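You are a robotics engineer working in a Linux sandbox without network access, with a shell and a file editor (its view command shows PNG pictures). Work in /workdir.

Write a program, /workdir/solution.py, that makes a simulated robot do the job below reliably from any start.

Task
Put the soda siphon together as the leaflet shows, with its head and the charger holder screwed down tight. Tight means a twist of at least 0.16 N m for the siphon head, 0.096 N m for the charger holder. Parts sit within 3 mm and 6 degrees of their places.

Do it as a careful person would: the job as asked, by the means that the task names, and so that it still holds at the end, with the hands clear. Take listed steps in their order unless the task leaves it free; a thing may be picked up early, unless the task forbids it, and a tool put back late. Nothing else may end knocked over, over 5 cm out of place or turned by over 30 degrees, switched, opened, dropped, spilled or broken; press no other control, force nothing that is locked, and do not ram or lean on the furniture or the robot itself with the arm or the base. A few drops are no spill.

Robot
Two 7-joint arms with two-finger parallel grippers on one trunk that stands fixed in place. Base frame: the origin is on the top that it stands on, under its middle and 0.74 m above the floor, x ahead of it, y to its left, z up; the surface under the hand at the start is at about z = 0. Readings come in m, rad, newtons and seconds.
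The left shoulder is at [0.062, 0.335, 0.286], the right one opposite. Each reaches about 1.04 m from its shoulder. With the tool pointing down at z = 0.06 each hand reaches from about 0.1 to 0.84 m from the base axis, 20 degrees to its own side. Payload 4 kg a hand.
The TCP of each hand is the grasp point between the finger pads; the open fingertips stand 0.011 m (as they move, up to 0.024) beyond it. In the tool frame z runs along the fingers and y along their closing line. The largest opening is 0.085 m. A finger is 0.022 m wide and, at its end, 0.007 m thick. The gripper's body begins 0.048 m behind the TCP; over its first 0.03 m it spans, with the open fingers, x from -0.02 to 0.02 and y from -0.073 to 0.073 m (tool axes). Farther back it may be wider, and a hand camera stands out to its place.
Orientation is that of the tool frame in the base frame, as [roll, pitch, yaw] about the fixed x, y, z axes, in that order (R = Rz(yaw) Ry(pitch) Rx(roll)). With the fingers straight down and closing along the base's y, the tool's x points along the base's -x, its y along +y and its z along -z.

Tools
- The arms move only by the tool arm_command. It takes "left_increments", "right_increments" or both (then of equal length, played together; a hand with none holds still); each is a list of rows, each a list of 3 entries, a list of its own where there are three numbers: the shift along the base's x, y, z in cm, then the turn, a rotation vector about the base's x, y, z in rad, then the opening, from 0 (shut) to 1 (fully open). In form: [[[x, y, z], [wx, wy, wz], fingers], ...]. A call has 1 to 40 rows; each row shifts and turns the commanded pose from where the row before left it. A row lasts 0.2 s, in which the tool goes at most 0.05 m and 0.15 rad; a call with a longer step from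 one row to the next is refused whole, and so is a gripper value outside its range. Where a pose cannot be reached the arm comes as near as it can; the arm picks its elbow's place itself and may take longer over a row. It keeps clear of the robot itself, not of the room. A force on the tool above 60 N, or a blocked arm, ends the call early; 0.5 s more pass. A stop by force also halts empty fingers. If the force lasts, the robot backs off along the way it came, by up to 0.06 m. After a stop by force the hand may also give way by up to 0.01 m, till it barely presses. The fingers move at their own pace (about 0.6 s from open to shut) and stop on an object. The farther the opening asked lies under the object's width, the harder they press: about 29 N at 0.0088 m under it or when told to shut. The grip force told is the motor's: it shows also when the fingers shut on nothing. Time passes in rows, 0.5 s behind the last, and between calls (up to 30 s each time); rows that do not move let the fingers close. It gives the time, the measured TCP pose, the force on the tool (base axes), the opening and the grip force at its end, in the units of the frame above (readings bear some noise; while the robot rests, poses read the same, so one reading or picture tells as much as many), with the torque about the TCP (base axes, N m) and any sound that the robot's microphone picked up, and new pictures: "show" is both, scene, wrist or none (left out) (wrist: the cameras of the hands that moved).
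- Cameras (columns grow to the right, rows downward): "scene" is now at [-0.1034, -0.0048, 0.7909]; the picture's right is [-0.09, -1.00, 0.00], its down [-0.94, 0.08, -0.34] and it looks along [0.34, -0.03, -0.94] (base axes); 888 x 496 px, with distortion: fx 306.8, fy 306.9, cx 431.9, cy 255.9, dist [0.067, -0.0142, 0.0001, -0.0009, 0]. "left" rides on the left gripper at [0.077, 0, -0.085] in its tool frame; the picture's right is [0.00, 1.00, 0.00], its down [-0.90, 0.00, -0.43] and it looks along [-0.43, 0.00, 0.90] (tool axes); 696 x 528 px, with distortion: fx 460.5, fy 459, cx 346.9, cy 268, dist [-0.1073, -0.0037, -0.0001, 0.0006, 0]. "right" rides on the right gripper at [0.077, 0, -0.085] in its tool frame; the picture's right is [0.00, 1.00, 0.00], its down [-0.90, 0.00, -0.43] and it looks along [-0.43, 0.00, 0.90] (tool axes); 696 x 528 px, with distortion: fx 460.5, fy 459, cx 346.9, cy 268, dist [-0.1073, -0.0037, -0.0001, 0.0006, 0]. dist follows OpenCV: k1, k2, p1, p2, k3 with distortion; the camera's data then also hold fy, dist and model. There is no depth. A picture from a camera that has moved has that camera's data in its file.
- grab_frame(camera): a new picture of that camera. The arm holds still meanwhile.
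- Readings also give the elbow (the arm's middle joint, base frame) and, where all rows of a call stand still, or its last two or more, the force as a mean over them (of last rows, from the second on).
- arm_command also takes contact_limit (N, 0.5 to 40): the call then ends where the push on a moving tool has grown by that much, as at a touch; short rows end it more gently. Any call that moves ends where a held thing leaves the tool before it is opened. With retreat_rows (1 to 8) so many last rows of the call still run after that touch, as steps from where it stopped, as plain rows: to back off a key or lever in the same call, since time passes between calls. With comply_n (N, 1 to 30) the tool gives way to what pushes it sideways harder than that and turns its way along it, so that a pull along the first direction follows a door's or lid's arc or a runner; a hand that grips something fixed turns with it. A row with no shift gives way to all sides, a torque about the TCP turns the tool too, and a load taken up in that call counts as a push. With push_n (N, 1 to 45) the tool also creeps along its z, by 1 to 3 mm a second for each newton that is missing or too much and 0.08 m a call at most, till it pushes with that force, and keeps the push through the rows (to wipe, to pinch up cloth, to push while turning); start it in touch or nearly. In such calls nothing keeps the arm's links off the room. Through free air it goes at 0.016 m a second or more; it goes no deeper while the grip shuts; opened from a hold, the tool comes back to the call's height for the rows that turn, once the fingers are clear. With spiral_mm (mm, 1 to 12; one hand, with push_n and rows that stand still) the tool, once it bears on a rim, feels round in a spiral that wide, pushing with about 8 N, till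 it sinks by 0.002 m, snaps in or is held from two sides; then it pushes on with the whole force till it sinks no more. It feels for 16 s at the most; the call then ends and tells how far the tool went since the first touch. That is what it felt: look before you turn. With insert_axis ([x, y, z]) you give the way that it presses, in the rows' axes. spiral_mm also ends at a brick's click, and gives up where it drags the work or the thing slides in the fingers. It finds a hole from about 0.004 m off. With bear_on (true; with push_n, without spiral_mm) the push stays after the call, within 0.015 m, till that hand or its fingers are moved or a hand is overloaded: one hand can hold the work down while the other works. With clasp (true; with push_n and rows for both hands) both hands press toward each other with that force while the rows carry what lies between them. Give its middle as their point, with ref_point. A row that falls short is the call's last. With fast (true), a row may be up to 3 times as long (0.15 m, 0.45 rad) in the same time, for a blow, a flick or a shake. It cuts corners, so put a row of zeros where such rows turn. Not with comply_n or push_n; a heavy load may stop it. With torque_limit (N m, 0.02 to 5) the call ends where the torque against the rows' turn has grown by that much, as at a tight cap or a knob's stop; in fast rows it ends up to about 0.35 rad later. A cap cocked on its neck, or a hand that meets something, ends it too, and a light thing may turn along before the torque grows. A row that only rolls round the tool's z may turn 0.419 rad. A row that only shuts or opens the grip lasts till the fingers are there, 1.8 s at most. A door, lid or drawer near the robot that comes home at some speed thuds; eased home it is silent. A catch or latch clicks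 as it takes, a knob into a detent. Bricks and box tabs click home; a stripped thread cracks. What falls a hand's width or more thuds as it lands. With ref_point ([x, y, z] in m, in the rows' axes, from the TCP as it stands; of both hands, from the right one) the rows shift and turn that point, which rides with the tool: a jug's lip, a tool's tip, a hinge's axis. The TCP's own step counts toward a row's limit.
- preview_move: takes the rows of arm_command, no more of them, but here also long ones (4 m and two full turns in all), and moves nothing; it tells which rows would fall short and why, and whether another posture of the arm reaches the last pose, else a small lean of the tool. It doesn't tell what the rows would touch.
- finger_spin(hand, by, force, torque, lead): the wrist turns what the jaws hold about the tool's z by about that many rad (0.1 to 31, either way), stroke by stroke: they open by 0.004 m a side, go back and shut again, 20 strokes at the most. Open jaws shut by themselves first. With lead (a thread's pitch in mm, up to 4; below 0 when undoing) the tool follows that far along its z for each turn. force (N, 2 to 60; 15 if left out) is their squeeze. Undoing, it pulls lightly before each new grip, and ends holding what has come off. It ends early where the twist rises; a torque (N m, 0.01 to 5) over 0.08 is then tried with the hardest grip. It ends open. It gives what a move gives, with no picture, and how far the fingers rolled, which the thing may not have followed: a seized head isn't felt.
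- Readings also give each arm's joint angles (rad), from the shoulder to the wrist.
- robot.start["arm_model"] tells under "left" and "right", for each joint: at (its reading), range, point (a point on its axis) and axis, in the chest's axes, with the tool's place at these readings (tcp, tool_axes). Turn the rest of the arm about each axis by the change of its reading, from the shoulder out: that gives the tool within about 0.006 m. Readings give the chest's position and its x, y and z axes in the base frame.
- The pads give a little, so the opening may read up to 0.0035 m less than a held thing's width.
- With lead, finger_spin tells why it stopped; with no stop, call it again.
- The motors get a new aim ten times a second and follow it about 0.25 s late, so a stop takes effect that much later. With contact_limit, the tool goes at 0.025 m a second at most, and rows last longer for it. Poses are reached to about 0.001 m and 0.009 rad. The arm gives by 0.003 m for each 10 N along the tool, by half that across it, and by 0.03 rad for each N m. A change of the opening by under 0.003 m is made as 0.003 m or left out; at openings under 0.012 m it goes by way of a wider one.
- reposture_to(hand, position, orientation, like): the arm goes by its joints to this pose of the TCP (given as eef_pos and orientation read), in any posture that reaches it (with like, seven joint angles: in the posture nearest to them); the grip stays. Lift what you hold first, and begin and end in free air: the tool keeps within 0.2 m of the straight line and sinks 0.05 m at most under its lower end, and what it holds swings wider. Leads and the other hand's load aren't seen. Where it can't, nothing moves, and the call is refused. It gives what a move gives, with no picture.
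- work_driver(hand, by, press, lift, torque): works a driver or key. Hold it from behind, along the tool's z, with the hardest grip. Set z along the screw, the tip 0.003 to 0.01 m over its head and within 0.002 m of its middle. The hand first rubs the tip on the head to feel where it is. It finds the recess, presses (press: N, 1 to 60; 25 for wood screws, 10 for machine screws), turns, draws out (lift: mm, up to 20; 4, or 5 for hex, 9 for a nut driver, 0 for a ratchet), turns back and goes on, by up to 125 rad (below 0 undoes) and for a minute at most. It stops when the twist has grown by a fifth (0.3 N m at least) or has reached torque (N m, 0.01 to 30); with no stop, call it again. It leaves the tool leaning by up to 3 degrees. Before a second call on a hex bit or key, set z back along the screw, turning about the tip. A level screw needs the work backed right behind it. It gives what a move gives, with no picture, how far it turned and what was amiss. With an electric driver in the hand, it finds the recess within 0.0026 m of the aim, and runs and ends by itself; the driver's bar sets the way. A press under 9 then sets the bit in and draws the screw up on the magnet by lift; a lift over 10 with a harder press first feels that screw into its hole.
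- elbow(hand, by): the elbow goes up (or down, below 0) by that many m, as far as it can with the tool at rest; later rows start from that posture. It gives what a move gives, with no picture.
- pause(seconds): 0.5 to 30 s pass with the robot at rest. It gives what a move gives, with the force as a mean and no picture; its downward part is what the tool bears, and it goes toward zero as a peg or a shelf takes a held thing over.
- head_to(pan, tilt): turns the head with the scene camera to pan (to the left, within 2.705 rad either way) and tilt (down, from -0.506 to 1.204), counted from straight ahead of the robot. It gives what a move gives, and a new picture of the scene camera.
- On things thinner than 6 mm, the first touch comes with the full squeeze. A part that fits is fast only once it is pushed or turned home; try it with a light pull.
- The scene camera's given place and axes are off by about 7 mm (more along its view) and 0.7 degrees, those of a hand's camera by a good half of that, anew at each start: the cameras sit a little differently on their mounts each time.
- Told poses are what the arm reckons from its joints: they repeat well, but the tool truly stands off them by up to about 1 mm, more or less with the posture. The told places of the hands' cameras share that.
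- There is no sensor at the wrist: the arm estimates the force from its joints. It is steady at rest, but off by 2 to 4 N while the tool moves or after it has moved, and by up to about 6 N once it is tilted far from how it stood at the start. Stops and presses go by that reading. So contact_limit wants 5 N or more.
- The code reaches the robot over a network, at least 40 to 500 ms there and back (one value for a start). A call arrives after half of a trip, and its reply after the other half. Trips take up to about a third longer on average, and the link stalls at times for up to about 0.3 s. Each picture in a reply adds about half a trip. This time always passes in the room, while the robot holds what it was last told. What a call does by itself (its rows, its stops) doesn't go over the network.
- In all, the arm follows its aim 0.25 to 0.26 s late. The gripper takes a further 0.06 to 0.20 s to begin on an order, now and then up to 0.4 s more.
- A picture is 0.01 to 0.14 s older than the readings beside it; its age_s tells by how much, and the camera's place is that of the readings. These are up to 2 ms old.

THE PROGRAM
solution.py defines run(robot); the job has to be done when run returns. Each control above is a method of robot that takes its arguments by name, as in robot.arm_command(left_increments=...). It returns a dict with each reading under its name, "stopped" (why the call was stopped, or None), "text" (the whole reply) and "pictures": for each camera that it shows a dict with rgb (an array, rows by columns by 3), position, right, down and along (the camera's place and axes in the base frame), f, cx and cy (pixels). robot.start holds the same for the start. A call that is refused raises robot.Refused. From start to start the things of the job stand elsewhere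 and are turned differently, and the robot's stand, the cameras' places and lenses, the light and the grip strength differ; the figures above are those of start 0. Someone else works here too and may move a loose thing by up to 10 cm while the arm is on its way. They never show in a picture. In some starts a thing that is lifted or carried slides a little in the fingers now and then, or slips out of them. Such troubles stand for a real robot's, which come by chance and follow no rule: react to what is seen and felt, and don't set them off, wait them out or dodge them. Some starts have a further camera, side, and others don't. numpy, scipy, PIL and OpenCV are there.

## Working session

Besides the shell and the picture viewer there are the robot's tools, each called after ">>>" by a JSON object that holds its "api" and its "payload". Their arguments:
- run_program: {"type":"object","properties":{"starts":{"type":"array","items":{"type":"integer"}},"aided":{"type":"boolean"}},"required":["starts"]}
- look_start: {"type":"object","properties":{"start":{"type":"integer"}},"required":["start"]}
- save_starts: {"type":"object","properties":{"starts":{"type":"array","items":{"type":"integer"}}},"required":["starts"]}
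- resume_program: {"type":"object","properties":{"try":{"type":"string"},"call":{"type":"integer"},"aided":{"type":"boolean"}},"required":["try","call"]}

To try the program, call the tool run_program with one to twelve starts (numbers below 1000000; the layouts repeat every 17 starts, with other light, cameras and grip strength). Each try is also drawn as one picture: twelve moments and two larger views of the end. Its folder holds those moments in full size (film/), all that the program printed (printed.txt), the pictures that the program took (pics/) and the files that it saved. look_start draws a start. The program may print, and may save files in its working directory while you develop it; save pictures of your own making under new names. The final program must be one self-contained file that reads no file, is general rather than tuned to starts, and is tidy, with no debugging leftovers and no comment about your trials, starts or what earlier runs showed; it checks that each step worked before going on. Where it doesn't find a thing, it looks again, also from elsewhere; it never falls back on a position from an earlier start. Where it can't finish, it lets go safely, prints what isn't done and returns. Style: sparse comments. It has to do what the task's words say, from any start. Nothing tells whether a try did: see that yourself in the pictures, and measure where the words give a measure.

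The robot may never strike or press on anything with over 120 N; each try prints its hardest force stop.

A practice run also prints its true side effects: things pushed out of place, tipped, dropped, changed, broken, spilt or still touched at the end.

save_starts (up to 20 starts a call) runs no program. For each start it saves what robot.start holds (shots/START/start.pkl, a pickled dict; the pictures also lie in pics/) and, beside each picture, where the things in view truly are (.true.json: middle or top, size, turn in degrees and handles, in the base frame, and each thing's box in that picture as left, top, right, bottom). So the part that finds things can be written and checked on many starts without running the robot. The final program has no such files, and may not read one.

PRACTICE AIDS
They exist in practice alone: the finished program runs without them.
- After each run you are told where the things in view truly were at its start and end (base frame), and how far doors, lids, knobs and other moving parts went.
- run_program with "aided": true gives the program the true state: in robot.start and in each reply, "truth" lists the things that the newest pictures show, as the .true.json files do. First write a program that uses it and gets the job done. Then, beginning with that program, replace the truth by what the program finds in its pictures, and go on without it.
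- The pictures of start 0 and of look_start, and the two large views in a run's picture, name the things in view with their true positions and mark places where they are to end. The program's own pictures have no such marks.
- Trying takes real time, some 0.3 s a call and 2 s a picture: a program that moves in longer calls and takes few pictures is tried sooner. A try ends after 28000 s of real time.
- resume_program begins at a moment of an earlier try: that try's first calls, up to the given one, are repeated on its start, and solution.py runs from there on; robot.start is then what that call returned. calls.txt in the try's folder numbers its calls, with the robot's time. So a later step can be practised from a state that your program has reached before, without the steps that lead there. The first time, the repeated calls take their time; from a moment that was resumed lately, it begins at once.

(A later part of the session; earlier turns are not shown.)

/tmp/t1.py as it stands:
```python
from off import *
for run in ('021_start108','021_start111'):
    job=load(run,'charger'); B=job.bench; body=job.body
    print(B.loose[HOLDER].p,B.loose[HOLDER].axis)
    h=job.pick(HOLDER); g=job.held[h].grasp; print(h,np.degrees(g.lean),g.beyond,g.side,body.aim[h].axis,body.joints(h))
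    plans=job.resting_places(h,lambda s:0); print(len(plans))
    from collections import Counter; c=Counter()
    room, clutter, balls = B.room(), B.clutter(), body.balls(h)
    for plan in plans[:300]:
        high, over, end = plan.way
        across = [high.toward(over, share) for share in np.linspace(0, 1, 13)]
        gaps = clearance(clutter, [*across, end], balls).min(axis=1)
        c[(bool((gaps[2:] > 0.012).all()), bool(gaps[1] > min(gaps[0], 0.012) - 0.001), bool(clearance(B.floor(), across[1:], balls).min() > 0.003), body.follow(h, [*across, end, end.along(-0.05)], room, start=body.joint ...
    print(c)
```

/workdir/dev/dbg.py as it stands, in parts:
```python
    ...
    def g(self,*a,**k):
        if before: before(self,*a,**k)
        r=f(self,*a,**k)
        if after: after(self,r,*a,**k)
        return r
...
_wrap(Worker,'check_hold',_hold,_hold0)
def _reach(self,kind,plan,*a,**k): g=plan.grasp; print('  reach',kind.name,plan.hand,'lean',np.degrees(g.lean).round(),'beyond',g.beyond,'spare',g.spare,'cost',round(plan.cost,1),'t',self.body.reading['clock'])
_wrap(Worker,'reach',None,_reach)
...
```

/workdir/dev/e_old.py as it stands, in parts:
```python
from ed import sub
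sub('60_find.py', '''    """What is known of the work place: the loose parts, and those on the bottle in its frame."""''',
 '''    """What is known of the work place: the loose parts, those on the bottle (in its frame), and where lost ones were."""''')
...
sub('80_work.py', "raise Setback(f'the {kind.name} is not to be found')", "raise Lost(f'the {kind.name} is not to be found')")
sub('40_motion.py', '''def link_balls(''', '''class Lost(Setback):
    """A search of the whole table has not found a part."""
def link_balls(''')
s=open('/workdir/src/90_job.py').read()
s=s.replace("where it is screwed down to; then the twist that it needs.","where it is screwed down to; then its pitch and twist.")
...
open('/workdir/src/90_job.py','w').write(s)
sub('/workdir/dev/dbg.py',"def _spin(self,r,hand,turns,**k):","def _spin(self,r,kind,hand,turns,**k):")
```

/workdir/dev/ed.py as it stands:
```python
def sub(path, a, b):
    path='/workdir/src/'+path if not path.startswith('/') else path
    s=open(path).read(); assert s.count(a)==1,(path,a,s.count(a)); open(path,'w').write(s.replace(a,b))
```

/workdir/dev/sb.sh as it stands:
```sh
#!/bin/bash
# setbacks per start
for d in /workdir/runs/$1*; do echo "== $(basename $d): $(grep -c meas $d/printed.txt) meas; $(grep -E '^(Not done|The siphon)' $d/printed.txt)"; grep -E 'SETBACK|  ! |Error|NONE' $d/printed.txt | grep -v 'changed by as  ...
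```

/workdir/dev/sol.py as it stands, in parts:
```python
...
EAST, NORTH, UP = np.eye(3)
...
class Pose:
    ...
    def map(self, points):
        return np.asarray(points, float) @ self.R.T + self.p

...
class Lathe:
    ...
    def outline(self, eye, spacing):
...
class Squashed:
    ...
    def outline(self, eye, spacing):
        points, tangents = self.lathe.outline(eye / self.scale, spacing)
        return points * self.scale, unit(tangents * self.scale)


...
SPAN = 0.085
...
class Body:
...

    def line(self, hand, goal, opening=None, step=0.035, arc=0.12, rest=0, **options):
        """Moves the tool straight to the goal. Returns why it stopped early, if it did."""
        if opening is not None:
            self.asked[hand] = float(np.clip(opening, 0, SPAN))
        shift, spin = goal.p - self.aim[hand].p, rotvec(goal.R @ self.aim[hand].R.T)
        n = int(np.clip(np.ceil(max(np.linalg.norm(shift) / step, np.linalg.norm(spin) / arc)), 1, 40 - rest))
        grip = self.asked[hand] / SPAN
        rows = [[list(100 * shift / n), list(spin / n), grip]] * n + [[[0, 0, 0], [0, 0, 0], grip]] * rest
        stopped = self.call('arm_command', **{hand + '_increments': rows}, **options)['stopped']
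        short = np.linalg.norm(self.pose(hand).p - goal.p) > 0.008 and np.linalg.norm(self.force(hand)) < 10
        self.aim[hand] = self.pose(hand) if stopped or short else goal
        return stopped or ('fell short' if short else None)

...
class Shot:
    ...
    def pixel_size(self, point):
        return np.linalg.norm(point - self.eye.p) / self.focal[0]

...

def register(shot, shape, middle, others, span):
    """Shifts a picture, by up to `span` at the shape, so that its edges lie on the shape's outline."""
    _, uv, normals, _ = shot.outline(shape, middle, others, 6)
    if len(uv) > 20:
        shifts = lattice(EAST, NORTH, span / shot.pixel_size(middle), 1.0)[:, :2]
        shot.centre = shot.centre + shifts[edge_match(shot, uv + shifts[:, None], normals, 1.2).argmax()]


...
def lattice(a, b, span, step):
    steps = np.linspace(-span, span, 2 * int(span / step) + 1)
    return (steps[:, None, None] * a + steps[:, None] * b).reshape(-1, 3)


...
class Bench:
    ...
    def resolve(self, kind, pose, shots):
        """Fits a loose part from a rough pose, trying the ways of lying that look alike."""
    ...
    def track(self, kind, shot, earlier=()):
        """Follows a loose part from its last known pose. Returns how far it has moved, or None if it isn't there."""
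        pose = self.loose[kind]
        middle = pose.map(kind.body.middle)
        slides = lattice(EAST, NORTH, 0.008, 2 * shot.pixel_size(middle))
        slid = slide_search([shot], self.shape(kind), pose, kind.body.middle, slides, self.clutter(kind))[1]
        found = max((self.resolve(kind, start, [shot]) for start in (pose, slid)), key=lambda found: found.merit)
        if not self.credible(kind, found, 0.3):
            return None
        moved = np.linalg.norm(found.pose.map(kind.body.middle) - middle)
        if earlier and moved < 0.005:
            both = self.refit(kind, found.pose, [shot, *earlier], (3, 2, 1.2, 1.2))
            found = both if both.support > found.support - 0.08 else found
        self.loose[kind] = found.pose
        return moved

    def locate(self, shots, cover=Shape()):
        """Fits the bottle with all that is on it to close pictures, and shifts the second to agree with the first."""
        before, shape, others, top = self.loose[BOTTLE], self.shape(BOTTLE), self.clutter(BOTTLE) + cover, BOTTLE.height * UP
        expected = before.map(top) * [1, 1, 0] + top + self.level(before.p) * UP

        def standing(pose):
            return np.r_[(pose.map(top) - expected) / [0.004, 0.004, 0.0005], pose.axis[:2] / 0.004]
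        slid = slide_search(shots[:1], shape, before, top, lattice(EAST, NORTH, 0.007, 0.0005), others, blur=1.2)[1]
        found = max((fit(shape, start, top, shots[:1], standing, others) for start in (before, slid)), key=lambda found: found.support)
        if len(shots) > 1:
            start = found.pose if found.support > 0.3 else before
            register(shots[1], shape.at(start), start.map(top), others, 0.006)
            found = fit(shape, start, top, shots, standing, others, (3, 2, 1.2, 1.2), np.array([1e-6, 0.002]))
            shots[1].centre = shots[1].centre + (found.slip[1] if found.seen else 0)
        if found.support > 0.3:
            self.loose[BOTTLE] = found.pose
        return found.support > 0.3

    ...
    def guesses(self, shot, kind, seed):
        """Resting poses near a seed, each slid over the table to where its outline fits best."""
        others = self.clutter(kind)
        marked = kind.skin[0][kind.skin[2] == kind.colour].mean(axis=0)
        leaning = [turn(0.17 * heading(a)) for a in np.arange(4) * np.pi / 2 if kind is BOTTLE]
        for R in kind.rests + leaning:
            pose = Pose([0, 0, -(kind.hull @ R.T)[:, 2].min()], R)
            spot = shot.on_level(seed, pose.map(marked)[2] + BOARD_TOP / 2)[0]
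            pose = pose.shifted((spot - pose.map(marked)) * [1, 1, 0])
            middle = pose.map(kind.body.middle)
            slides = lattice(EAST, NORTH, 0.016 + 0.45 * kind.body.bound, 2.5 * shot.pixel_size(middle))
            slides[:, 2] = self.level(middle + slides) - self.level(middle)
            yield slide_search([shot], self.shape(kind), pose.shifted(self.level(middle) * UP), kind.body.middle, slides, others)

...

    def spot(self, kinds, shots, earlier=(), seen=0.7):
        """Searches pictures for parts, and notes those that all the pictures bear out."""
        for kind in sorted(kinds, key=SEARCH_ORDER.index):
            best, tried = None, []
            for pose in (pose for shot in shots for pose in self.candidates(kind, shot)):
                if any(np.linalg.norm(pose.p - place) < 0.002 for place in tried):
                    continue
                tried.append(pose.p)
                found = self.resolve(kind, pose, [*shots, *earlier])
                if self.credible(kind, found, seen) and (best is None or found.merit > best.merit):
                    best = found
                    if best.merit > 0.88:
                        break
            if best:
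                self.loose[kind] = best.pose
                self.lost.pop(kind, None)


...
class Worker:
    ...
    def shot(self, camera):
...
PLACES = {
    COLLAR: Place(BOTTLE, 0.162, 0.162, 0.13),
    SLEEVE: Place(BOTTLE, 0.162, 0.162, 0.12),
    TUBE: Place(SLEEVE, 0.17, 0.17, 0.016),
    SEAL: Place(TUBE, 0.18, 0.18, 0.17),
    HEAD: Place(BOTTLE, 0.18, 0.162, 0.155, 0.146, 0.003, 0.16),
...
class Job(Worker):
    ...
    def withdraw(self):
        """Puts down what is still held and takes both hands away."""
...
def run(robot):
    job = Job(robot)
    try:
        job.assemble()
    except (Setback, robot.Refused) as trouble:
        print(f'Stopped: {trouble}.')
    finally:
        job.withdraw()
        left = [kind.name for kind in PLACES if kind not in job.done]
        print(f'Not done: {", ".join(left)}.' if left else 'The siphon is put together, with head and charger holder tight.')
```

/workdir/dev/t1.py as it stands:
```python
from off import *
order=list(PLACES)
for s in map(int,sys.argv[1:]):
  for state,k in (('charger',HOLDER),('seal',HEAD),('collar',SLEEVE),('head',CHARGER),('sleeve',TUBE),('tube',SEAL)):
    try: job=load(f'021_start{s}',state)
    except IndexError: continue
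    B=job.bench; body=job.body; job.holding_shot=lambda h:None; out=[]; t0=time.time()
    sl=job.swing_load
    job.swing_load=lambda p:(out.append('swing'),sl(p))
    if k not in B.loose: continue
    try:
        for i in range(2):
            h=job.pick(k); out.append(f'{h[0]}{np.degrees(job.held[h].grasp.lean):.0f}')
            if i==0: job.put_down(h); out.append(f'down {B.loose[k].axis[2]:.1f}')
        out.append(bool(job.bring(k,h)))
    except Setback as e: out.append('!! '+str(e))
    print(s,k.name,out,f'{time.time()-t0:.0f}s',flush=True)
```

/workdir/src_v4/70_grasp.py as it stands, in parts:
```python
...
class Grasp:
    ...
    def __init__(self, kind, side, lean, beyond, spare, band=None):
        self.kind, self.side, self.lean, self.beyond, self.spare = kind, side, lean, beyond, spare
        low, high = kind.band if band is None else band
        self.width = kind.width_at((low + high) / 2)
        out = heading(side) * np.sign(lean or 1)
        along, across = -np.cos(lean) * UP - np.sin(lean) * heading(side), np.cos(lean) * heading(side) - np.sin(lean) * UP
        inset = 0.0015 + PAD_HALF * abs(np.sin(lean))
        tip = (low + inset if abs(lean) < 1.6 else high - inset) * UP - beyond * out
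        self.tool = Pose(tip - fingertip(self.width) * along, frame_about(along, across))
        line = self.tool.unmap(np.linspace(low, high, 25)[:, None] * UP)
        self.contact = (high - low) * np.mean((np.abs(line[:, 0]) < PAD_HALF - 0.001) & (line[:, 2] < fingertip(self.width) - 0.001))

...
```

```bash
cd /workdir; cat > /tmp/e.py <<'E'
from ed import sub
sub('50_fit.py', "steps = np.linspace(-span, span, 2 * int(span / step) + 1)", "steps = np.linspace(-span, span, 2 * int(span / step) + 1)") 
sub('60_find.py', "0.016 + 0.45 * kind.body.bound, 2.5 * shot.pixel_size(middle))", "0.016 + 0.45 * kind.body.bound, max(2.5 * shot.pixel_size(middle), 0.001))")
sub('60_find.py', "lattice(EAST, NORTH, 0.008, 2 * shot.pixel_size(middle))", "lattice(EAST, NORTH, 0.008, max(2 * shot.pixel_size(middle), 0.0005))")
sub('40_motion.py', "step=0.035, arc=0.12, rest=0, **options):", "step=0.035, arc=0.12, **options):")
sub('40_motion.py', "1, 40 - rest))", "1, 40))")
sub('40_motion.py', """        grip = self.asked[hand] / SPAN
        rows = [[list(100 * shift / n), list(spin / n), grip]] * n + [[[0, 0, 0], [0, 0, 0], grip]] * rest
""", """        rows = [[list(100 * shift / n), list(spin / n), self.asked[hand] / SPAN]] * n
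""")
sub('60_find.py', "def spot(self, kinds, shots, earlier=(), seen=0.7):", "def spot(self, kinds, shots, seen=0.7):")
sub('60_find.py', "self.resolve(kind, pose, [*shots, *earlier])", "self.resolve(kind, pose, shots)")
sub('50_fit.py', '''def register(shot, shape, middle, others, span):
    """Shifts a picture, by up to `span` at the shape, so that its edges lie on the shape's outline."""''', '''def register(shot, shape, middle, others):
    """Shifts a picture a little, so that its edges lie on the shape's outline."""''')
sub('50_fit.py', "lattice(EAST, NORTH, span / shot.pixel_size(middle), 1.0)", "lattice(EAST, NORTH, min(0.006 / shot.pixel_size(middle), 40), 1.0)")
sub('60_find.py', "start.map(top), others, 0.006)", "start.map(top), others)")
sub('90_job.py', """    except (Setback, robot.Refused) as trouble:
        print(f'Stopped: {trouble}.')
    finally:
        job.withdraw()
        left = [kind.name for kind in PLACES if kind not in job.done]
        print(f'Not done: {", ".join(left)}.' if left else 'The siphon is put together, with head and charger holder tight.')
""", """    except Exception as trouble:
        print(f'Stopped: {trouble}.')
    job.withdraw()
    left = [kind.name for kind in PLACES if kind not in job.done]
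    print(f'Not done: {", ".join(left)}.' if left else 'The siphon is put together, with head and charger holder tight.')
""")
E
PYTHONPATH=dev python3 /tmp/e.py; grep -n "earlier" src/*.py | cut -c1-140
cat > dev/unused.py <<'E'
import ast,re,sys
s=open('/workdir/dev/sol.py').read(); t=ast.parse(s)
names=set()
for n in ast.walk(t):
    if isinstance(n,(ast.FunctionDef,ast.ClassDef)): names.add(n.name)
    if isinstance(n,(ast.Import,ast.ImportFrom)): names|={a.asname or a.name for a in n.names}
for n in t.body:
    if isinstance(n,ast.Assign):
        names|={x.id for tt in n.targets for x in ast.walk(tt) if isinstance(x,ast.Name)}
print('unused',[n for n in names if len(re.findall(r'\b'+n+r'\b',s))<2 and not n.startswith('__')])
for f in ast.walk(t):
    if isinstance(f,ast.FunctionDef):
        st={x.id for x in ast.walk(f) if isinstance(x,ast.Name) and isinstance(x.ctx,ast.Store)}|{a.arg for a in f.args.args}
        ld={x.id for x in ast.walk(f) if isinstance(x,ast.Name) and isinstance(x.ctx,ast.Load)}
        u=st-ld-{'_','self'}
        if u: print(f.name,u)
attrs={}
for x in ast.walk(t):
    if isinstance(x,ast.Attribute): attrs.setdefault(x.attr,set()).add(type(x.ctx).__name__)
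print('attrs',[a for a,c in attrs.items() if c=={'Store'}])
import builtins
defined=names|set(dir(builtins))|{x.id for x in ast.walk(t) if isinstance(x,ast.Name) and isinstance(x.ctx,ast.Store)}|{a.arg for a in ast.walk(t) if isinstance(a,ast.arg)}|{h.name for h in ast.walk(t) if isinstance(h,ast.ExceptHandler)}
print('undefined',{x.id for x in ast.walk(t) if isinstance(x,ast.Name)}-defined)
print('long',[(i+1,len(l)) for i,l in enumerate(s.split('\n')) if len(l)>135])
E
dev/build.sh dev/dbg.py dev/x2.py; python3 dev/unused.py; python3 -c "import solution"
```

```text
src/60_find.py:173:    def track(self, kind, shot, earlier=()):
src/60_find.py:183:        if earlier and moved < 0.005:
src/60_find.py:184:            both = self.refit(kind, found.pose, [shot, *earlier], (3, 2, 1.2, 1.2))
src/80_work.py:158:    def look_at(self, kind, hand, earlier):
src/80_work.py:164:        elif bench.track(kind, shot, earlier) is None:
src/80_work.py:166:        earlier.append(shot)
unused ['run']
outline {'eye'}
attrs ['beyond']
undefined set()
long [(391, 136), (400, 136), (1062, 139), (1159, 138), (1252, 144), (1442, 143), (1580, 144), (1817, 136), (1836, 136)]
```

```bash
cd /workdir; cat > /tmp/e.py <<'E'
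from ed import sub
sub('70_grasp.py', "self.kind, self.side, self.lean, self.beyond, self.spare = kind, side, lean, beyond, spare", "self.kind, self.side, self.lean, self.spare = kind, side, lean, spare")
sub('/workdir/dev/dbg.py', "'beyond',g.beyond,", "")
E
PYTHONPATH=dev python3 /tmp/e.py; dev/build.sh dev/dbg.py dev/x2.py; python3 -c "import solution"; cd dev; python3 t1.py 101 2>&1 | tail; cp -r ../src ../src_v5
```

```text
101 holder ['r60', 'down 0.0', 'r60', 'swing', True] 2s
101 head ['r60', 'down 1.0', 'r0', 'swing', True] 3s
101 sleeve ['r0', 'down 1.0', 'l0', 'swing', True] 2s
101 charger ['r-12', 'down 1.0', 'r0', 'swing', True] 3s
101 tube ['l0', 'swing', 'down 1.0', 'l0', 'swing', True] 2s
101 seal ['l25', 'down 1.0', 'l0', 'swing', True] 3s
```

>>> {"api": "run_program", "payload": {"starts": [117,118,119,120,121,122,123,124,125,126,127,128]}}

```text
start 117: the program ran to its end; ended at 882 s after 463 calls; force stops 0; side effects: none; picture: runs/027_start117/film.png
truly, at the start (base frame, m): siphon bottle middle [0.246, -0.112, 0.09], turned -57.0 degrees; neck collar middle [0.228, 0.028, 0.015], turned -49.0 degrees; level sleeve middle [0.187, 0.123, 0.034], turned -54.0 degrees; riser tube middle [0.287, 0.182, 0.091], turned -90.0 degrees; rubber seal middle [0.204, 0.272, 0.014], turned -132.0 degrees; soda charger middle [0.336, -0.347, 0.042], turned 104.0 degrees; siphon head middle [0.103, -0.104, 0.025], turned -103.0 degrees; charger holder middle [0.212, -0.221, 0.027], turned 145.0 degrees; green work board middle [0.307, -0.078, 0.035], turned -90.0 degrees; siphon leaflet middle [0.577, -0.468, 0.133], turned -90.0 degrees
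truly, at the end (base frame, m): siphon bottle middle [0.249, -0.109, 0.09], turned -58.0 degrees; neck collar middle [0.248, -0.109, 0.145], turned -71.0 degrees; siphon head middle [0.25, -0.106, 0.194], turned 70.0 degrees; charger holder middle [0.249, -0.109, 0.248], turned -96.0 degrees
 0.282] None t 731.7
    inspect holder [  0.1   0.2 215.8] tilt 0.1 spin 0 sup 0.74
   spin 1 None 6.283 4 tcp [ 0.247 -0.112  0.28 ] None t 765.4
    inspect holder [ -0.    0.  213.6] tilt 0.1 spin -0 sup 0.73
   spin 1 None 6.283 4 tcp [ 0.247 -0.111  0.278] None t 798.8
    inspect holder [  0.2   0.  211.6] tilt 0.1 spin -0 sup 0.72
   spin 1 None 6.283 4 tcp [ 0.247 -0.111  0.276] None t 832.6
    inspect holder [  0.2   0.4 209.9] tilt 0.1 spin -0 sup 0.72
   spin 1 the twist at the wrist rose to the torque asked for 0.035 2 tcp [ 0.246 -0.11   0.276] None t 845.1
    inspect holder [  0.3   0.1 210. ] tilt 0.1 spin 0 sup 0.69
   spin 1 the twist at the wrist rose to the torque asked for 0.035 2 tcp [ 0.246 -0.11   0.276] None t 857.5
    inspect holder [  0.6   0.1 210. ] tilt 0.1 spin -0 sup 0.70
    inspect holder [ -0.1  -0.1 208.2] tilt 0.4 spin 0 sup 0.78
    presence holder 0.97
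DUMP holder 878.2 calls 461
The siphon is put together, with head and charger holder tight.

start 118: the program ran to its end; ended at 924 s after 438 calls; force stops 0; side effects: none; picture: runs/027_start118/film.png
truly, at the start (base frame, m): siphon bottle middle [0.224, 0.182, 0.09], turned -21.0 degrees; neck collar middle [0.232, 0.386, 0.015], turned -159.0 degrees; level sleeve middle [0.105, 0.092, 0.025], turned 70.0 degrees; riser tube middle [0.287, 0.282, 0.091], turned -90.0 degrees; rubber seal middle [0.221, 0.304, 0.014], turned -22.0 degrees; soda charger middle [0.296, -0.28, 0.042], turned 144.0 degrees; siphon head middle [0.183, -0.176, 0.034], turned 10.0 degrees; charger holder middle [0.145, -0.047, 0.026], turned 96.0 degrees; green work board middle [0.307, 0.022, 0.035], turned -90.0 degrees
truly, at the end (base frame, m): siphon bottle middle [0.326, 0.022, 0.09], turned -16.0 degrees; neck collar middle [0.326, 0.023, 0.145], turned -10.0 degrees; siphon head middle [0.323, 0.02, 0.194], turned -150.0 degrees; charger holder middle [0.326, 0.022, 0.248], turned -98.0 degrees
 0.0 spare 0.02 cost 0.6 t 724.8
    inspect holder [  1.1  -0.  218.1] tilt 0.1 spin -0 sup 0.68
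   spin 1 None 6.283 4 tcp [0.325 0.021 0.281] None t 769.5
    inspect holder [  0.5   0.3 216.1] tilt 0.1 spin -0 sup 0.65
   spin 1 None 6.283 4 tcp [0.325 0.021 0.28 ] None t 805.6
    inspect holder [ -0.1   0.3 214.2] tilt 0.1 spin -0 sup 0.66
   spin 1 None 6.283 4 tcp [0.325 0.021 0.277] None t 841.9
    inspect holder [  0.1   0.2 212.3] tilt 0.2 spin -0 sup 0.65
   spin 1 the twist at the wrist rose to the torque asked for 5.812 5 tcp [0.325 0.021 0.276] None t 885.2
    inspect holder [  0.1  -0.1 210.1] tilt 0.1 spin -0 sup 0.63
   spin 1 the twist at the wrist rose to the torque asked for 0.035 2 tcp [0.325 0.021 0.276] None t 897.7
    inspect holder [  0.3  -0.2 210. ] tilt 0.1 spin -0 sup 0.61
    inspect holder [  0.   -0.5 208.6] tilt 0.2 spin -0 sup 0.72
    presence holder 0.94
DUMP holder 919.7 calls 436
The siphon is put together, with head and charger holder tight.

start 119: the program ran to its end; ended at 946 s after 467 calls; force stops 0; side effects: none; picture: runs/027_start119/film.png
truly, at the start (base frame, m): siphon bottle middle [0.237, 0.035, 0.09], turned -127.0 degrees; neck collar middle [0.207, 0.147, 0.015], turned -90.0 degrees; level sleeve middle [0.111, 0.183, 0.017], turned -74.0 degrees; riser tube middle [0.287, 0.282, 0.091], turned -90.0 degrees; rubber seal middle [0.062, 0.227, 0.005], turned -118.0 degrees; soda charger middle [0.265, -0.262, 0.042], turned -79.0 degrees; siphon head middle [0.19, -0.164, 0.034], turned 95.0 degrees; charger holder middle [0.094, 0.003, 0.018], turned 118.0 degrees; green work board middle [0.307, 0.022, 0.035], turned -90.0 degrees
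truly, at the end (base frame, m): siphon bottle middle [0.238, 0.037, 0.09], turned -125.0 degrees; neck collar middle [0.238, 0.037, 0.145], turned -98.0 degrees; siphon head middle [0.235, 0.036, 0.194], turned -154.0 degrees; charger holder middle [0.238, 0.037, 0.248], turned -142.0 degrees
truly, parts that move: door turns from 0 (shut) to 100 (open) degrees: 0 at the start, 0 to 0 on the way, 0 at the end
 lean 0.0 spare 0.02 cost 0.5 t 758.1
    inspect holder [  0.7   0.7 217.9] tilt 0.0 spin -0 sup 0.68
   spin 1 None 6.283 4 tcp [0.238 0.037 0.281] None t 799.8
    inspect holder [  0.4   0.3 215.7] tilt 0.0 spin 0 sup 0.68
   spin 1 None 6.283 4 tcp [0.238 0.037 0.279] None t 833.1
    inspect holder [  0.5   0.3 213.6] tilt 0.1 spin -0 sup 0.68
   spin 1 None 6.283 4 tcp [0.238 0.038 0.277] None t 866.8
    inspect holder [ -0.2   0.2 211.8] tilt 0.1 spin 0 sup 0.68
   spin 1 the twist at the wrist rose to the torque asked for 5.655 5 tcp [0.238 0.037 0.276] None t 908.8
    inspect holder [ -0.9   0.9 209.8] tilt 0.3 spin 0 sup 0.71
   spin 1 the twist at the wrist rose to the torque asked for 0.035 2 tcp [0.238 0.037 0.276] None t 921.2
    inspect holder [  0.1  -0.1 209.8] tilt 0.3 spin 0 sup 0.73
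    inspect holder [  0.2  -0.2 208.4] tilt 0.2 spin 0 sup 0.75
    presence holder 1.00
DUMP holder 941.5 calls 465
The siphon is put together, with head and charger holder tight.

start 120: the program ran to its end; ended at 854 s after 420 calls; force stops 0; side effects: none; picture: runs/027_start120/film.png
truly, at the start (base frame, m): siphon bottle middle [0.235, 0.03, 0.09], turned -56.0 degrees; neck collar middle [0.134, 0.183, 0.012], turned -91.0 degrees; level sleeve middle [0.253, 0.236, 0.034], turned 102.0 degrees; riser tube middle [0.287, 0.182, 0.091], turned -90.0 degrees; rubber seal middle [0.142, 0.0, 0.012], turned -164.0 degrees; soda charger middle [0.287, -0.434, 0.042], turned 81.0 degrees; siphon head middle [0.18, -0.206, 0.034], turned -131.0 degrees; charger holder middle [0.236, -0.427, 0.027], turned -146.0 degrees; green work board middle [0.307, -0.078, 0.035], turned -90.0 degrees
truly, at the end (base frame, m): siphon bottle middle [0.237, 0.033, 0.09], turned -58.0 degrees; neck collar middle [0.237, 0.033, 0.145], turned -101.0 degrees; siphon head middle [0.238, 0.029, 0.194], turned -70.0 degrees; charger holder middle [0.237, 0.033, 0.248], turned -47.0 degrees
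ht lean 0.0 spare 0.02 cost 0.5 t 661.9
    inspect holder [  0.6   0.2 217.4] tilt 0.1 spin 0 sup 0.74
   spin 1 None 6.283 4 tcp [0.236 0.031 0.282] None t 704.0
    inspect holder [  0.2   0.3 215.5] tilt 0.1 spin 0 sup 0.74
   spin 1 None 6.283 4 tcp [0.236 0.032 0.28 ] None t 738.2
    inspect holder [  0.3  -0.1 213.5] tilt 0.0 spin 0 sup 0.74
   spin 1 None 6.283 4 tcp [0.235 0.032 0.278] None t 773.1
    inspect holder [  0.1   0.6 211.3] tilt 0.1 spin 0 sup 0.73
   spin 1 the twist at the wrist rose to the torque asked for 5.707 5 tcp [0.236 0.031 0.277] None t 815.9
    inspect holder [ -0.8   0.6 209.3] tilt 0.1 spin 0 sup 0.74
   spin 1 the twist at the wrist rose to the torque asked for 0.035 2 tcp [0.236 0.031 0.277] None t 828.4
    inspect holder [  0.5  -0.1 209.2] tilt 0.1 spin 0 sup 0.75
    inspect holder [  0.   -0.2 208.5] tilt 0.5 spin 0 sup 0.75
    presence holder 0.97
DUMP holder 849.9 calls 418
The siphon is put together, with head and charger holder tight.

start 121: the program ran to its end; ended at 1043 s after 501 calls; force stops 0; side effects: none; picture: runs/027_start121/film.png
truly, at the start (base frame, m): siphon bottle middle [0.126, -0.187, 0.081], turned 178.0 degrees; neck collar middle [0.288, 0.066, 0.015], turned -130.0 degrees; level sleeve middle [0.303, 0.28, 0.034], turned 80.0 degrees; riser tube middle [0.337, 0.182, 0.091], turned -90.0 degrees; rubber seal middle [0.188, 0.141, 0.011], turned -150.0 degrees; soda charger middle [0.312, -0.388, 0.042], turned -143.0 degrees; siphon head middle [0.293, -0.297, 0.034], turned 23.0 degrees; charger holder middle [0.165, -0.087, 0.018], turned -108.0 degrees; green work board middle [0.357, -0.078, 0.035], turned -90.0 degrees; siphon leaflet middle [0.633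, -0.433, 0.133], turned -92.0 degrees
truly, at the end (base frame, m): siphon bottle middle [0.372, -0.075, 0.09], turned 171.0 degrees; neck collar middle [0.372, -0.075, 0.145], turned -168.0 degrees; siphon head middle [0.37, -0.073, 0.194], turned 142.0 degrees; charger holder middle [0.372, -0.075, 0.248], turned -83.0 degrees
.281] None t 889.6
    inspect holder [ -0.3  -0.6 215.4] tilt 0.1 spin 0 sup 0.64
   spin 1 None 6.283 4 tcp [ 0.371 -0.076  0.28 ] None t 924.5
    inspect holder [ -0.1   0.2 213.4] tilt 0.0 spin 0 sup 0.65
   spin 1 None 6.283 4 tcp [ 0.371 -0.077  0.278] None t 958.3
    inspect holder [ -0.2   0.2 211.5] tilt 0.0 spin 0 sup 0.62
   spin 1 None 6.283 4 tcp [ 0.372 -0.076  0.277] None t 994.4
    inspect holder [ -0.1  -0.  209.2] tilt 0.3 spin -0 sup 0.61
   spin 1 the twist at the wrist rose to the torque asked for 0.035 2 tcp [ 0.372 -0.076  0.278] None t 1007.0
    inspect holder [  0.3   0.3 209.3] tilt 0.2 spin 0 sup 0.56
   spin 1 the twist at the wrist rose to the torque asked for 0.035 2 tcp [ 0.372 -0.075  0.278] None t 1019.5
    inspect holder [  0.    0.7 209.2] tilt 0.2 spin -0 sup 0.51
    inspect holder [  0.1  -0.2 208.2] tilt 0.7 spin -0 sup 0.70
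    presence holder 0.91
DUMP holder 1038.7 calls 499
The siphon is put together, with head and charger holder tight.

start 122: the program ran to its end; ended at 987 s after 444 calls; force stops 0; side effects: none; picture: runs/027_start122/film.png
truly, at the start (base frame, m): siphon bottle middle [0.249, 0.017, 0.09], turned 14.0 degrees; neck collar middle [0.091, 0.141, 0.006], turned 98.0 degrees; level sleeve middle [0.163, 0.244, 0.034], turned 100.0 degrees; riser tube middle [0.287, 0.282, 0.091], turned -90.0 degrees; rubber seal middle [0.213, 0.16, 0.014], turned 79.0 degrees; soda charger middle [0.267, -0.315, 0.042], turned -34.0 degrees; siphon head middle [0.12, -0.011, 0.025], turned 117.0 degrees; charger holder middle [0.218, -0.14, 0.027], turned 94.0 degrees; green work board middle [0.307, 0.022, 0.035], turned -90.0 degrees
truly, at the end (base frame, m): siphon bottle middle [0.25, 0.017, 0.09], turned 8.0 degrees; neck collar middle [0.25, 0.018, 0.145], turned 75.0 degrees; siphon head middle [0.246, 0.016, 0.194], turned -159.0 degrees; charger holder middle [0.25, 0.017, 0.248], turned -87.0 degrees
 lean 0.0 spare 0.02 cost 0.5 t 788.5
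    inspect holder [ -0.    1.2 217. ] tilt 0.1 spin 0 sup 0.69
   spin 1 None 6.283 4 tcp [0.249 0.017 0.281] None t 832.2
    inspect holder [  0.5   0.4 214.8] tilt 0.1 spin 0 sup 0.71
   spin 1 None 6.283 4 tcp [0.249 0.017 0.28 ] None t 866.9
    inspect holder [ -0.1   0.6 212.7] tilt 0.1 spin 0 sup 0.70
   spin 1 None 6.283 4 tcp [0.25  0.018 0.278] None t 901.3
    inspect holder [  0.3   0.1 211. ] tilt 0.1 spin 0 sup 0.71
   spin 1 the twist at the wrist rose to the torque asked for 5.707 5 tcp [0.25  0.018 0.278] None t 943.9
    inspect holder [ -1.1   0.8 209.2] tilt 0.1 spin -0 sup 0.73
   spin 1 the twist at the wrist rose to the torque asked for 0.035 2 tcp [0.25  0.018 0.278] None t 956.8
    inspect holder [  0.4   0.4 209.1] tilt 0.0 spin 0 sup 0.72
    inspect holder [  0.1  -0.5 208.5] tilt 0.7 spin -0 sup 0.73
    presence holder 0.96
DUMP holder 981.7 calls 442
The siphon is put together, with head and charger holder tight.

start 123: the program ran to its end; ended at 832 s after 399 calls; force stops 0; side effects: none; picture: runs/027_start123/film.png
truly, at the start (base frame, m): siphon bottle middle [0.3, 0.028, 0.09], turned -146.0 degrees; neck collar middle [0.286, 0.155, 0.015], turned -88.0 degrees; level sleeve middle [0.073, 0.168, 0.025], turned 102.0 degrees; riser tube middle [0.337, 0.232, 0.091], turned -90.0 degrees; rubber seal middle [0.155, 0.095, 0.005], turned -130.0 degrees; soda charger middle [0.324, -0.148, 0.042], turned -65.0 degrees; siphon head middle [0.153, -0.083, 0.025], turned -108.0 degrees; charger holder middle [0.277, -0.289, 0.027], turned 113.0 degrees; green work board middle [0.357, -0.028, 0.035], turned -90.0 degrees
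truly, at the end (base frame, m): siphon bottle middle [0.3, 0.025, 0.09], turned -150.0 degrees; neck collar middle [0.3, 0.026, 0.145], turned -112.0 degrees; siphon head middle [0.298, 0.028, 0.194], turned 132.0 degrees; charger holder middle [0.3, 0.025, 0.248], turned -81.0 degrees
t lean 0.0 spare 0.02 cost 0.4 t 645.6
    inspect holder [  1.3  -0.4 218.5] tilt 0.1 spin -0 sup 0.73
   spin 1 None 6.283 3 tcp [0.299 0.025 0.281] None t 678.4
    inspect holder [ -2.3   1.  216.2] tilt 0.3 spin 0 sup 0.71
   spin 1 None 6.283 3 tcp [0.3   0.025 0.279] None t 711.9
    inspect holder [ -0.1  -0.1 214.4] tilt 0.3 spin 0 sup 0.71
   spin 1 None 6.283 3 tcp [0.3   0.025 0.277] None t 745.2
    inspect holder [ -0.1   0.1 212.3] tilt 0.3 spin 0 sup 0.71
   spin 1 the twist at the wrist rose to the torque asked for 5.603 4 tcp [0.301 0.025 0.275] None t 786.9
    inspect holder [  0.5  -1.5 209.9] tilt 0.1 spin 0 sup 0.67
   spin 1 the twist at the wrist rose to the torque asked for 0.017 2 tcp [0.301 0.025 0.276] None t 799.5
    inspect holder [ -0.1  -0.1 210.1] tilt 0.2 spin 0 sup 0.70
    inspect holder [  0.2   0.1 208.2] tilt 0.3 spin 0 sup 0.74
    presence holder 0.95
DUMP holder 827.5 calls 396
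The siphon is put together, with head and charger holder tight.

start 124: the program ran to its end; ended at 914 s after 436 calls; force stops 0; side effects: none; picture: runs/027_start124/film.png
truly, at the start (base frame, m): siphon bottle middle [0.211, -0.356, 0.09], turned 99.0 degrees; neck collar middle [0.227, -0.031, 0.015], turned 71.0 degrees; level sleeve middle [0.156, -0.199, 0.025], turned -160.0 degrees; riser tube middle [0.337, 0.132, 0.091], turned -90.0 degrees; rubber seal middle [0.236, 0.146, 0.014], turned 103.0 degrees; soda charger middle [0.432, -0.387, 0.042], turned -114.0 degrees; siphon head middle [0.306, -0.27, 0.034], turned -94.0 degrees; charger holder middle [0.265, -0.483, 0.027], turned -84.0 degrees; siphon leaflet middle [0.637, -0.51, 0.133], turned -90.0 degrees; green work board middle [0.357, -0.128, 0.035], turned -90.0 degrees
truly, at the end (base frame, m): siphon bottle middle [0.353, 0.004, 0.09], turned 103.0 degrees; neck collar middle [0.353, 0.004, 0.145], turned 80.0 degrees; siphon head middle [0.354, 0.007, 0.194], turned 67.0 degrees; charger holder middle [0.353, 0.004, 0.248], turned -42.0 degrees
 0.0 spare 0.02 cost 0.6 t 723.5
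    inspect holder [  1.4  -0.2 218.2] tilt 0.1 spin -0 sup 0.75
   spin 1 None 6.283 4 tcp [0.353 0.004 0.282] None t 765.0
    inspect holder [ -0.3   0.3 216.5] tilt 0.3 spin -0 sup 0.74
   spin 1 None 6.283 4 tcp [0.352 0.004 0.28 ] None t 798.8
    inspect holder [  0.1   0.1 214.3] tilt 0.2 spin -0 sup 0.73
   spin 1 None 6.283 4 tcp [0.353 0.004 0.279] None t 833.9
    inspect holder [  0.1   0.1 212.3] tilt 0.2 spin -0 sup 0.73
   spin 1 the twist at the wrist rose to the torque asked for 5.655 5 tcp [0.353 0.004 0.277] None t 876.8
    inspect holder [ -0.9   1.4 210.5] tilt 0.2 spin -0 sup 0.81
   spin 1 the twist at the wrist rose to the torque asked for 0.035 2 tcp [0.353 0.004 0.277] None t 889.5
    inspect holder [  0.1  -0.2 210.6] tilt 0.2 spin -0 sup 0.80
    inspect holder [  0.1  -0.  208.7] tilt 0.6 spin -0 sup 0.76
    presence holder 1.01
DUMP holder 909.9 calls 434
The siphon is put together, with head and charger holder tight.

start 125: the program ran to its end; ended at 876 s after 425 calls; force stops 0; side effects: none; picture: runs/027_start125/film.png
truly, at the start (base frame, m): siphon bottle middle [0.24, 0.043, 0.09], turned 167.0 degrees; neck collar middle [0.109, -0.156, 0.006], turned -129.0 degrees; level sleeve middle [0.214, -0.111, 0.034], turned 155.0 degrees; riser tube middle [0.287, 0.182, 0.091], turned -90.0 degrees; rubber seal middle [0.098, 0.027, 0.005], turned 22.0 degrees; soda charger middle [0.367, -0.366, 0.042], turned 93.0 degrees; siphon head middle [0.224, -0.228, 0.034], turned -134.0 degrees; charger holder middle [0.248, -0.454, 0.027], turned 56.0 degrees; siphon leaflet middle [0.582, -0.39, 0.133], turned -91.0 degrees; green work board middle [0.307, -0.078, 0.035], turned -90.0 degrees
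truly, at the end (base frame, m): siphon bottle middle [0.24, 0.042, 0.09], turned 165.0 degrees; neck collar middle [0.242, 0.043, 0.145], turned -137.0 degrees; siphon head middle [0.237, 0.044, 0.194], turned 159.0 degrees; charger holder middle [0.24, 0.042, 0.248], turned -34.0 degrees
 4 tcp [0.24  0.043 0.28 ] None t 723.2
    inspect holder [ -0.2  -0.2 215.3] tilt 0.1 spin 0 sup 0.74
   spin 1 None 6.283 4 tcp [0.24  0.043 0.279] None t 757.0
    inspect holder [  0.1  -0.  213.4] tilt 0.1 spin 0 sup 0.74
   spin 1 None 6.283 4 tcp [0.239 0.043 0.277] None t 791.9
    inspect holder [  0.1   0.1 211.5] tilt 0.1 spin 0 sup 0.73
   spin 1 None 6.283 4 tcp [0.239 0.043 0.277] None t 826.8
    inspect holder [ -0.2  -0.1 209.3] tilt 0.1 spin 0 sup 0.73
   spin 1 the twist at the wrist rose to the torque asked for 0.035 2 tcp [0.239 0.043 0.277] None t 839.3
    inspect holder [ -0.1  -0.  209.6] tilt 0.1 spin 0 sup 0.73
   spin 1 the twist at the wrist rose to the torque asked for 0.035 2 tcp [0.239 0.043 0.277] None t 852.1
    inspect holder [  0.3  -0.1 209.5] tilt 0.1 spin 0 sup 0.73
    inspect holder [ -0.1  -0.1 208.4] tilt 0.2 spin 0 sup 0.78
    presence holder 0.99
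DUMP holder 872.0 calls 423
The siphon is put together, with head and charger holder tight.

start 126: the program ran to its end; ended at 950 s after 429 calls; force stops 0; side effects: none; picture: runs/027_start126/film.png
truly, at the start (base frame, m): siphon bottle middle [0.174, 0.041, 0.087], turned -140.0 degrees; neck collar middle [0.261, 0.375, 0.015], turned -35.0 degrees; level sleeve middle [0.305, 0.211, 0.034], turned -8.0 degrees; riser tube middle [0.337, 0.282, 0.091], turned -90.0 degrees; rubber seal middle [0.218, 0.298, 0.014], turned -73.0 degrees; soda charger middle [0.398, -0.308, 0.042], turned -32.0 degrees; siphon head middle [0.224, -0.102, 0.034], turned 36.0 degrees; charger holder middle [0.223, -0.356, 0.027], turned -136.0 degrees; green work board middle [0.357, 0.022, 0.035], turned -90.0 degrees
truly, at the end (base frame, m): siphon bottle middle [0.371, 0.02, 0.09], turned -133.0 degrees; neck collar middle [0.372, 0.02, 0.145], turned 131.0 degrees; siphon head middle [0.368, 0.02, 0.194], turned -176.0 degrees; charger holder middle [0.371, 0.02, 0.248], turned 146.0 degrees
ean 0.0 spare 0.02 cost 0.6 t 753.5
    inspect holder [ -0.7  -0.8 217.4] tilt 0.0 spin -0 sup 0.70
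   spin 1 None 6.283 3 tcp [0.371 0.021 0.281] None t 787.0
    inspect holder [  0.9   1.7 215.3] tilt 0.2 spin 0 sup 0.69
   spin 1 None 6.283 3 tcp [0.372 0.021 0.28 ] None t 820.8
    inspect holder [  0.    0.3 213.5] tilt 0.3 spin 0 sup 0.67
   spin 1 None 6.283 3 tcp [0.371 0.022 0.278] None t 854.5
    inspect holder [  0.3  -0.5 211.5] tilt 0.3 spin 0 sup 0.67
   spin 1 the twist at the wrist rose to the torque asked for 5.603 4 tcp [0.372 0.021 0.278] None t 897.8
    inspect holder [ -1.1  -0.2 209.5] tilt 0.3 spin -0 sup 0.76
   spin 1 the twist at the wrist rose to the torque asked for 0.035 2 tcp [0.371 0.021 0.278] None t 910.7
    inspect holder [ -0.7  -0.4 209.6] tilt 0.2 spin -0 sup 0.74
    inspect holder [  0.1  -0.4 208.4] tilt 0.5 spin -0 sup 0.59
    presence holder 0.82
DUMP holder 944.9 calls 427
The siphon is put together, with head and charger holder tight.

start 127: the program ran to its end; ended at 1145 s after 499 calls; force stops 0; side effects: none; picture: runs/027_start127/film.png
truly, at the start (base frame, m): siphon bottle middle [0.203, 0.223, 0.09], turned 13.0 degrees; neck collar middle [0.109, 0.006, 0.006], turned -148.0 degrees; level sleeve middle [0.179, 0.106, 0.034], turned 59.0 degrees; riser tube middle [0.287, 0.232, 0.091], turned -90.0 degrees; rubber seal middle [0.166, 0.303, 0.014], turned 92.0 degrees; soda charger middle [0.374, -0.279, 0.042], turned -167.0 degrees; siphon head middle [0.099, -0.22, 0.025], turned -93.0 degrees; charger holder middle [0.216, -0.161, 0.027], turned 69.0 degrees; green work board middle [0.307, -0.028, 0.035], turned -90.0 degrees
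truly, at the end (base frame, m): siphon bottle middle [0.326, 0.02, 0.09], turned -46.0 degrees; neck collar middle [0.327, 0.02, 0.145], turned -52.0 degrees; level sleeve middle [0.326, 0.019, 0.154], turned 29.0 degrees; siphon head middle [0.323, 0.021, 0.194], turned 152.0 degrees; charger holder middle [0.326, 0.02, 0.248], turned -83.0 degrees
 0.018 0.282] None t 981.8
    inspect holder [  0.3   0.5 216.2] tilt 0.3 spin -0 sup 0.69
   spin 1 None 6.283 4 tcp [0.326 0.019 0.28 ] None t 1017.5
    inspect holder [  0.6   0.2 213.9] tilt 0.2 spin -0 sup 0.70
   spin 1 None 6.283 4 tcp [0.326 0.019 0.278] None t 1053.7
    inspect holder [  0.2   0.3 212. ] tilt 0.1 spin -0 sup 0.70
   spin 1 None 6.283 4 tcp [0.327 0.019 0.277] None t 1089.0
    inspect holder [ -0.1   0.1 210.4] tilt 0.2 spin -0 sup 0.69
   spin 1 the twist at the wrist rose to the torque asked for 0.017 2 tcp [0.327 0.019 0.277] None t 1102.1
    inspect holder [ -0.1  -0.  210.2] tilt 0.2 spin -0 sup 0.68
   spin 1 the twist at the wrist rose to the torque asked for 0.017 2 tcp [0.327 0.019 0.277] None t 1115.2
    inspect holder [  0.    0.3 210.2] tilt 0.2 spin -0 sup 0.68
    inspect holder [ -0.1  -0.5 208.4] tilt 0.5 spin -0 sup 0.75
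    presence holder 0.99
DUMP holder 1139.7 calls 497
The siphon is put together, with head and charger holder tight.

start 128: the program ran to its end; ended at 991 s after 418 calls; force stops 0; side effects: none; picture: runs/027_start128/film.png
truly, at the start (base frame, m): siphon bottle middle [0.252, 0.042, 0.09], turned -40.0 degrees; neck collar middle [0.223, 0.207, 0.015], turned 178.0 degrees; level sleeve middle [0.117, 0.165, 0.016], turned 86.0 degrees; riser tube middle [0.287, 0.382, 0.091], turned -90.0 degrees; rubber seal middle [0.24, 0.457, 0.014], turned 77.0 degrees; soda charger middle [0.286, -0.25, 0.042], turned 33.0 degrees; siphon head middle [0.134, -0.042, 0.026], turned 73.0 degrees; charger holder middle [0.162, 0.091, 0.027], turned -102.0 degrees; green work board middle [0.307, 0.122, 0.035], turned -90.0 degrees; siphon leaflet middle [0.585, -0.234, 0.133], turned -90.0 degrees
truly, at the end (base frame, m): siphon bottle middle [0.252, 0.042, 0.09], turned -46.0 degrees; neck collar middle [0.252, 0.042, 0.145], turned 158.0 degrees; siphon head middle [0.249, 0.04, 0.194], turned -149.0 degrees; charger holder middle [0.252, 0.042, 0.248], turned 173.0 degrees
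 [0.253 0.042 0.281] None t 832.9
    inspect holder [  0.2  -0.4 216. ] tilt 0.1 spin 0 sup 0.68
   spin 1 None 6.283 4 tcp [0.253 0.042 0.28 ] None t 867.4
    inspect holder [ -0.1   0.1 214.1] tilt 0.0 spin -0 sup 0.68
   spin 1 None 6.283 4 tcp [0.253 0.043 0.278] None t 901.9
    inspect holder [  0.1  -0.1 212.2] tilt 0.1 spin -0 sup 0.67
   spin 1 None 6.283 4 tcp [0.254 0.044 0.277] None t 936.5
    inspect holder [ -0.    0.1 210. ] tilt 0.1 spin -0 sup 0.67
   spin 1 the twist at the wrist rose to the torque asked for 0.035 2 tcp [0.253 0.043 0.278] None t 949.8
    inspect holder [  0.    0.3 210. ] tilt 0.1 spin -0 sup 0.66
   spin 1 the twist at the wrist rose to the torque asked for 0.035 2 tcp [0.254 0.042 0.278] None t 963.0
    inspect holder [ -0.7  -0.5 209.7] tilt 0.1 spin -0 sup 0.68
    inspect holder [  0.2   0.  208.7] tilt 0.2 spin -0 sup 0.78
    presence holder 1.02
DUMP holder 986.2 calls 416
The siphon is put together, with head and charger holder tight.
```

```bash
cd /workdir; dev/sb.sh 027 150 14 | grep -v "torque grew"; for d in runs/027*; do grep -c "torque grew" $d/printed.txt; done | tr '\n' ' '; grep -h "torque grew" runs/027*/printed.txt | sed -E 's/.*row ([0-9]+).*/\1/' | tr '\n' ' '
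```

```text
== 027_start117: 52 meas; The siphon is put together, with head and charger holder tight.
      1       ! arm_command stopped in row 5 (left hand): the held thing left the tool; the commanded pose is now the measured one sound None t 82.2
      1 SETBACK Setback the left hand stopped: stopped in row 5 (left hand): the held thing left the tool; the commanded pose is now the measured one t 82.2 c
      1 SETBACK Blocked no clear way for the left arm c 215 ['pick', 'g', 'reach', 'go', 'travel', 'route']
      1       ! arm_command stopped in row 6 (right hand): the held thing left the tool; the commanded pose is now the measured one sound None t 600.9
      1 SETBACK Setback the right hand stopped: stopped in row 6 (right hand): the held thing left the tool; the commanded pose is now the measured one t 600.
      1 SETBACK Setback the holder needs another grip c 381 ['seat']
== 027_start118: 47 meas; The siphon is put together, with head and charger holder tight.
      1       ! reposture_to stopped (left hand): the held thing left the tool; the commanded pose is now the measured one sound None t 281.3
      1 SETBACK Setback stopped (left hand): the held thing left the tool; the commanded pose is now the measured one c 186 ['seat', 'bring', 'swi
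== 027_start119: 54 meas; The siphon is put together, with head and charger holder tight.
      1 SETBACK Blocked no clear way for the right arm c 73 ['pick', 'g', 'reach', 'go', 'travel', 'route']
      1 SETBACK Setback the holder has moved c 347 ['pick', 'g', 'reach']
      1 SETBACK Setback no room at the holder c 350 ['pick', 'g', 'reach']
      1 SETBACK Setback the holder has moved c 353 ['pick', 'g', 'reach']
      1 SETBACK Setback the holder has moved c 357 ['pick', 'g', 'reach']
      1 SETBACK Setback the holder has moved c 360 ['pick', 'g', 'reach']
      1 SETBACK Setback the holder has moved c 363 ['pick', 'g', 'reach']
      1 SETBACK Setback the holder has moved c 366 ['pick', 'g', 'reach']
      1 SETBACK Setback the holder needs another grip c 386 ['seat']
== 027_start120: 50 meas; The siphon is put together, with head and charger holder tight.
      1       ! reposture_to stopped (right hand): the held thing left the tool; the commanded pose is now the measured one sound None t 537.7
      1 SETBACK Setback stopped (right hand): the held thing left the tool; the commanded pose is now the measured one c 300 ['seat', 'bring', 'sw
== 027_start121: 46 meas; The siphon is put together, with head and charger holder tight.
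      1 SETBACK Setback the holder is not where it was c 350 ['seat', 'put_down', 'look_at', 'forget']
      1 SETBACK Setback the holder is not where it was c 377 ['pick', 'g', 'reach', 'look_at', 'forget']
      1 SETBACK Setback the holder is not where it was c 402 ['pick', 'g', 'reach', 'look_at', 'forget']
== 027_start122: 48 meas; The siphon is put together, with head and charger holder tight.
      1 SETBACK Setback the head needs another grip c 212 ['seat']
      1 SETBACK Setback the holder needs another grip c 368 ['seat']
== 027_start123: 45 meas; The siphon is put together, with head and charger holder tight.
== 027_start124: 53 meas; The siphon is put together, with head and charger holder tight.
      1       ! arm_command stopped in row 27 (right hand): the held thing left the tool; the commanded pose is now the measured one sound None t 97.7
      1 SETBACK Setback the right hand stopped: stopped in row 27 (right hand): the held thing left the tool; the commanded pose is now the measured one t 97.
      1       ! arm_command stopped in row 1 (left hand): the held thing left the tool; the commanded pose is now the measured one sound None t 299.5
== 027_start125: 46 meas; The siphon is put together, with head and charger holder tight.
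      1 SETBACK Setback the seal is not where it was c 159 ['pick', 'g', 'reach', 'look_at', 'forget']
      1 SETBACK Setback the holder needs another grip c 348 ['seat']
== 027_start126: 50 meas; The siphon is put together, with head and charger holder tight.
== 027_start127: 58 meas; The siphon is put together, with head and charger holder tight.
      1       ! arm_command stopped in row 4 (left hand): the held thing left the tool; the commanded pose is now the measured one sound None t 110.9
      1 SETBACK Setback the left hand stopped: stopped in row 4 (left hand): the held thing left the tool; the commanded pose is now the measured one t 110.9 
      1       ! arm_command stopped in row 5 (left hand): the held thing left the tool; the commanded pose is now the measured one sound None t 146.7
      1 SETBACK Setback the left hand stopped: stopped in row 5 (left hand): the held thing left the tool; the commanded pose is now the measured one t 146.7 
      1       ! reposture_to stopped (left hand): the held thing left the tool; the commanded pose is now the measured one sound None t 205.1
      1 SETBACK Setback stopped (left hand): the held thing left the tool; the commanded pose is now the measured one c 102 ['seat', 'bring', 'swi
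      1 SETBACK Setback no room at the collar c 111 ['pick', 'g', 'reach']
      1       ! arm_command stopped in row 1 (left hand): the held thing left the tool; the commanded pose is now the measured one sound None t 440.4
      1 SETBACK Setback the fingers missed the seal c 250 ['pick', 'squeeze']
      1 SETBACK Blocked no clear way for the left arm c 286 ['pick', 'g', 'reach', 'go', 'travel', 'route']
== 027_start128: 47 meas; The siphon is put together, with head and charger holder tight.
      1 SETBACK Setback the holder needs another grip c 337 ['seat']
2 2 2 2 2 2 2 2 2 2 2 2 6 4 4 4 11 4 18 4 25 3 4 5 28 3 12 4 7 3 19 5 3 3 3 3 
```

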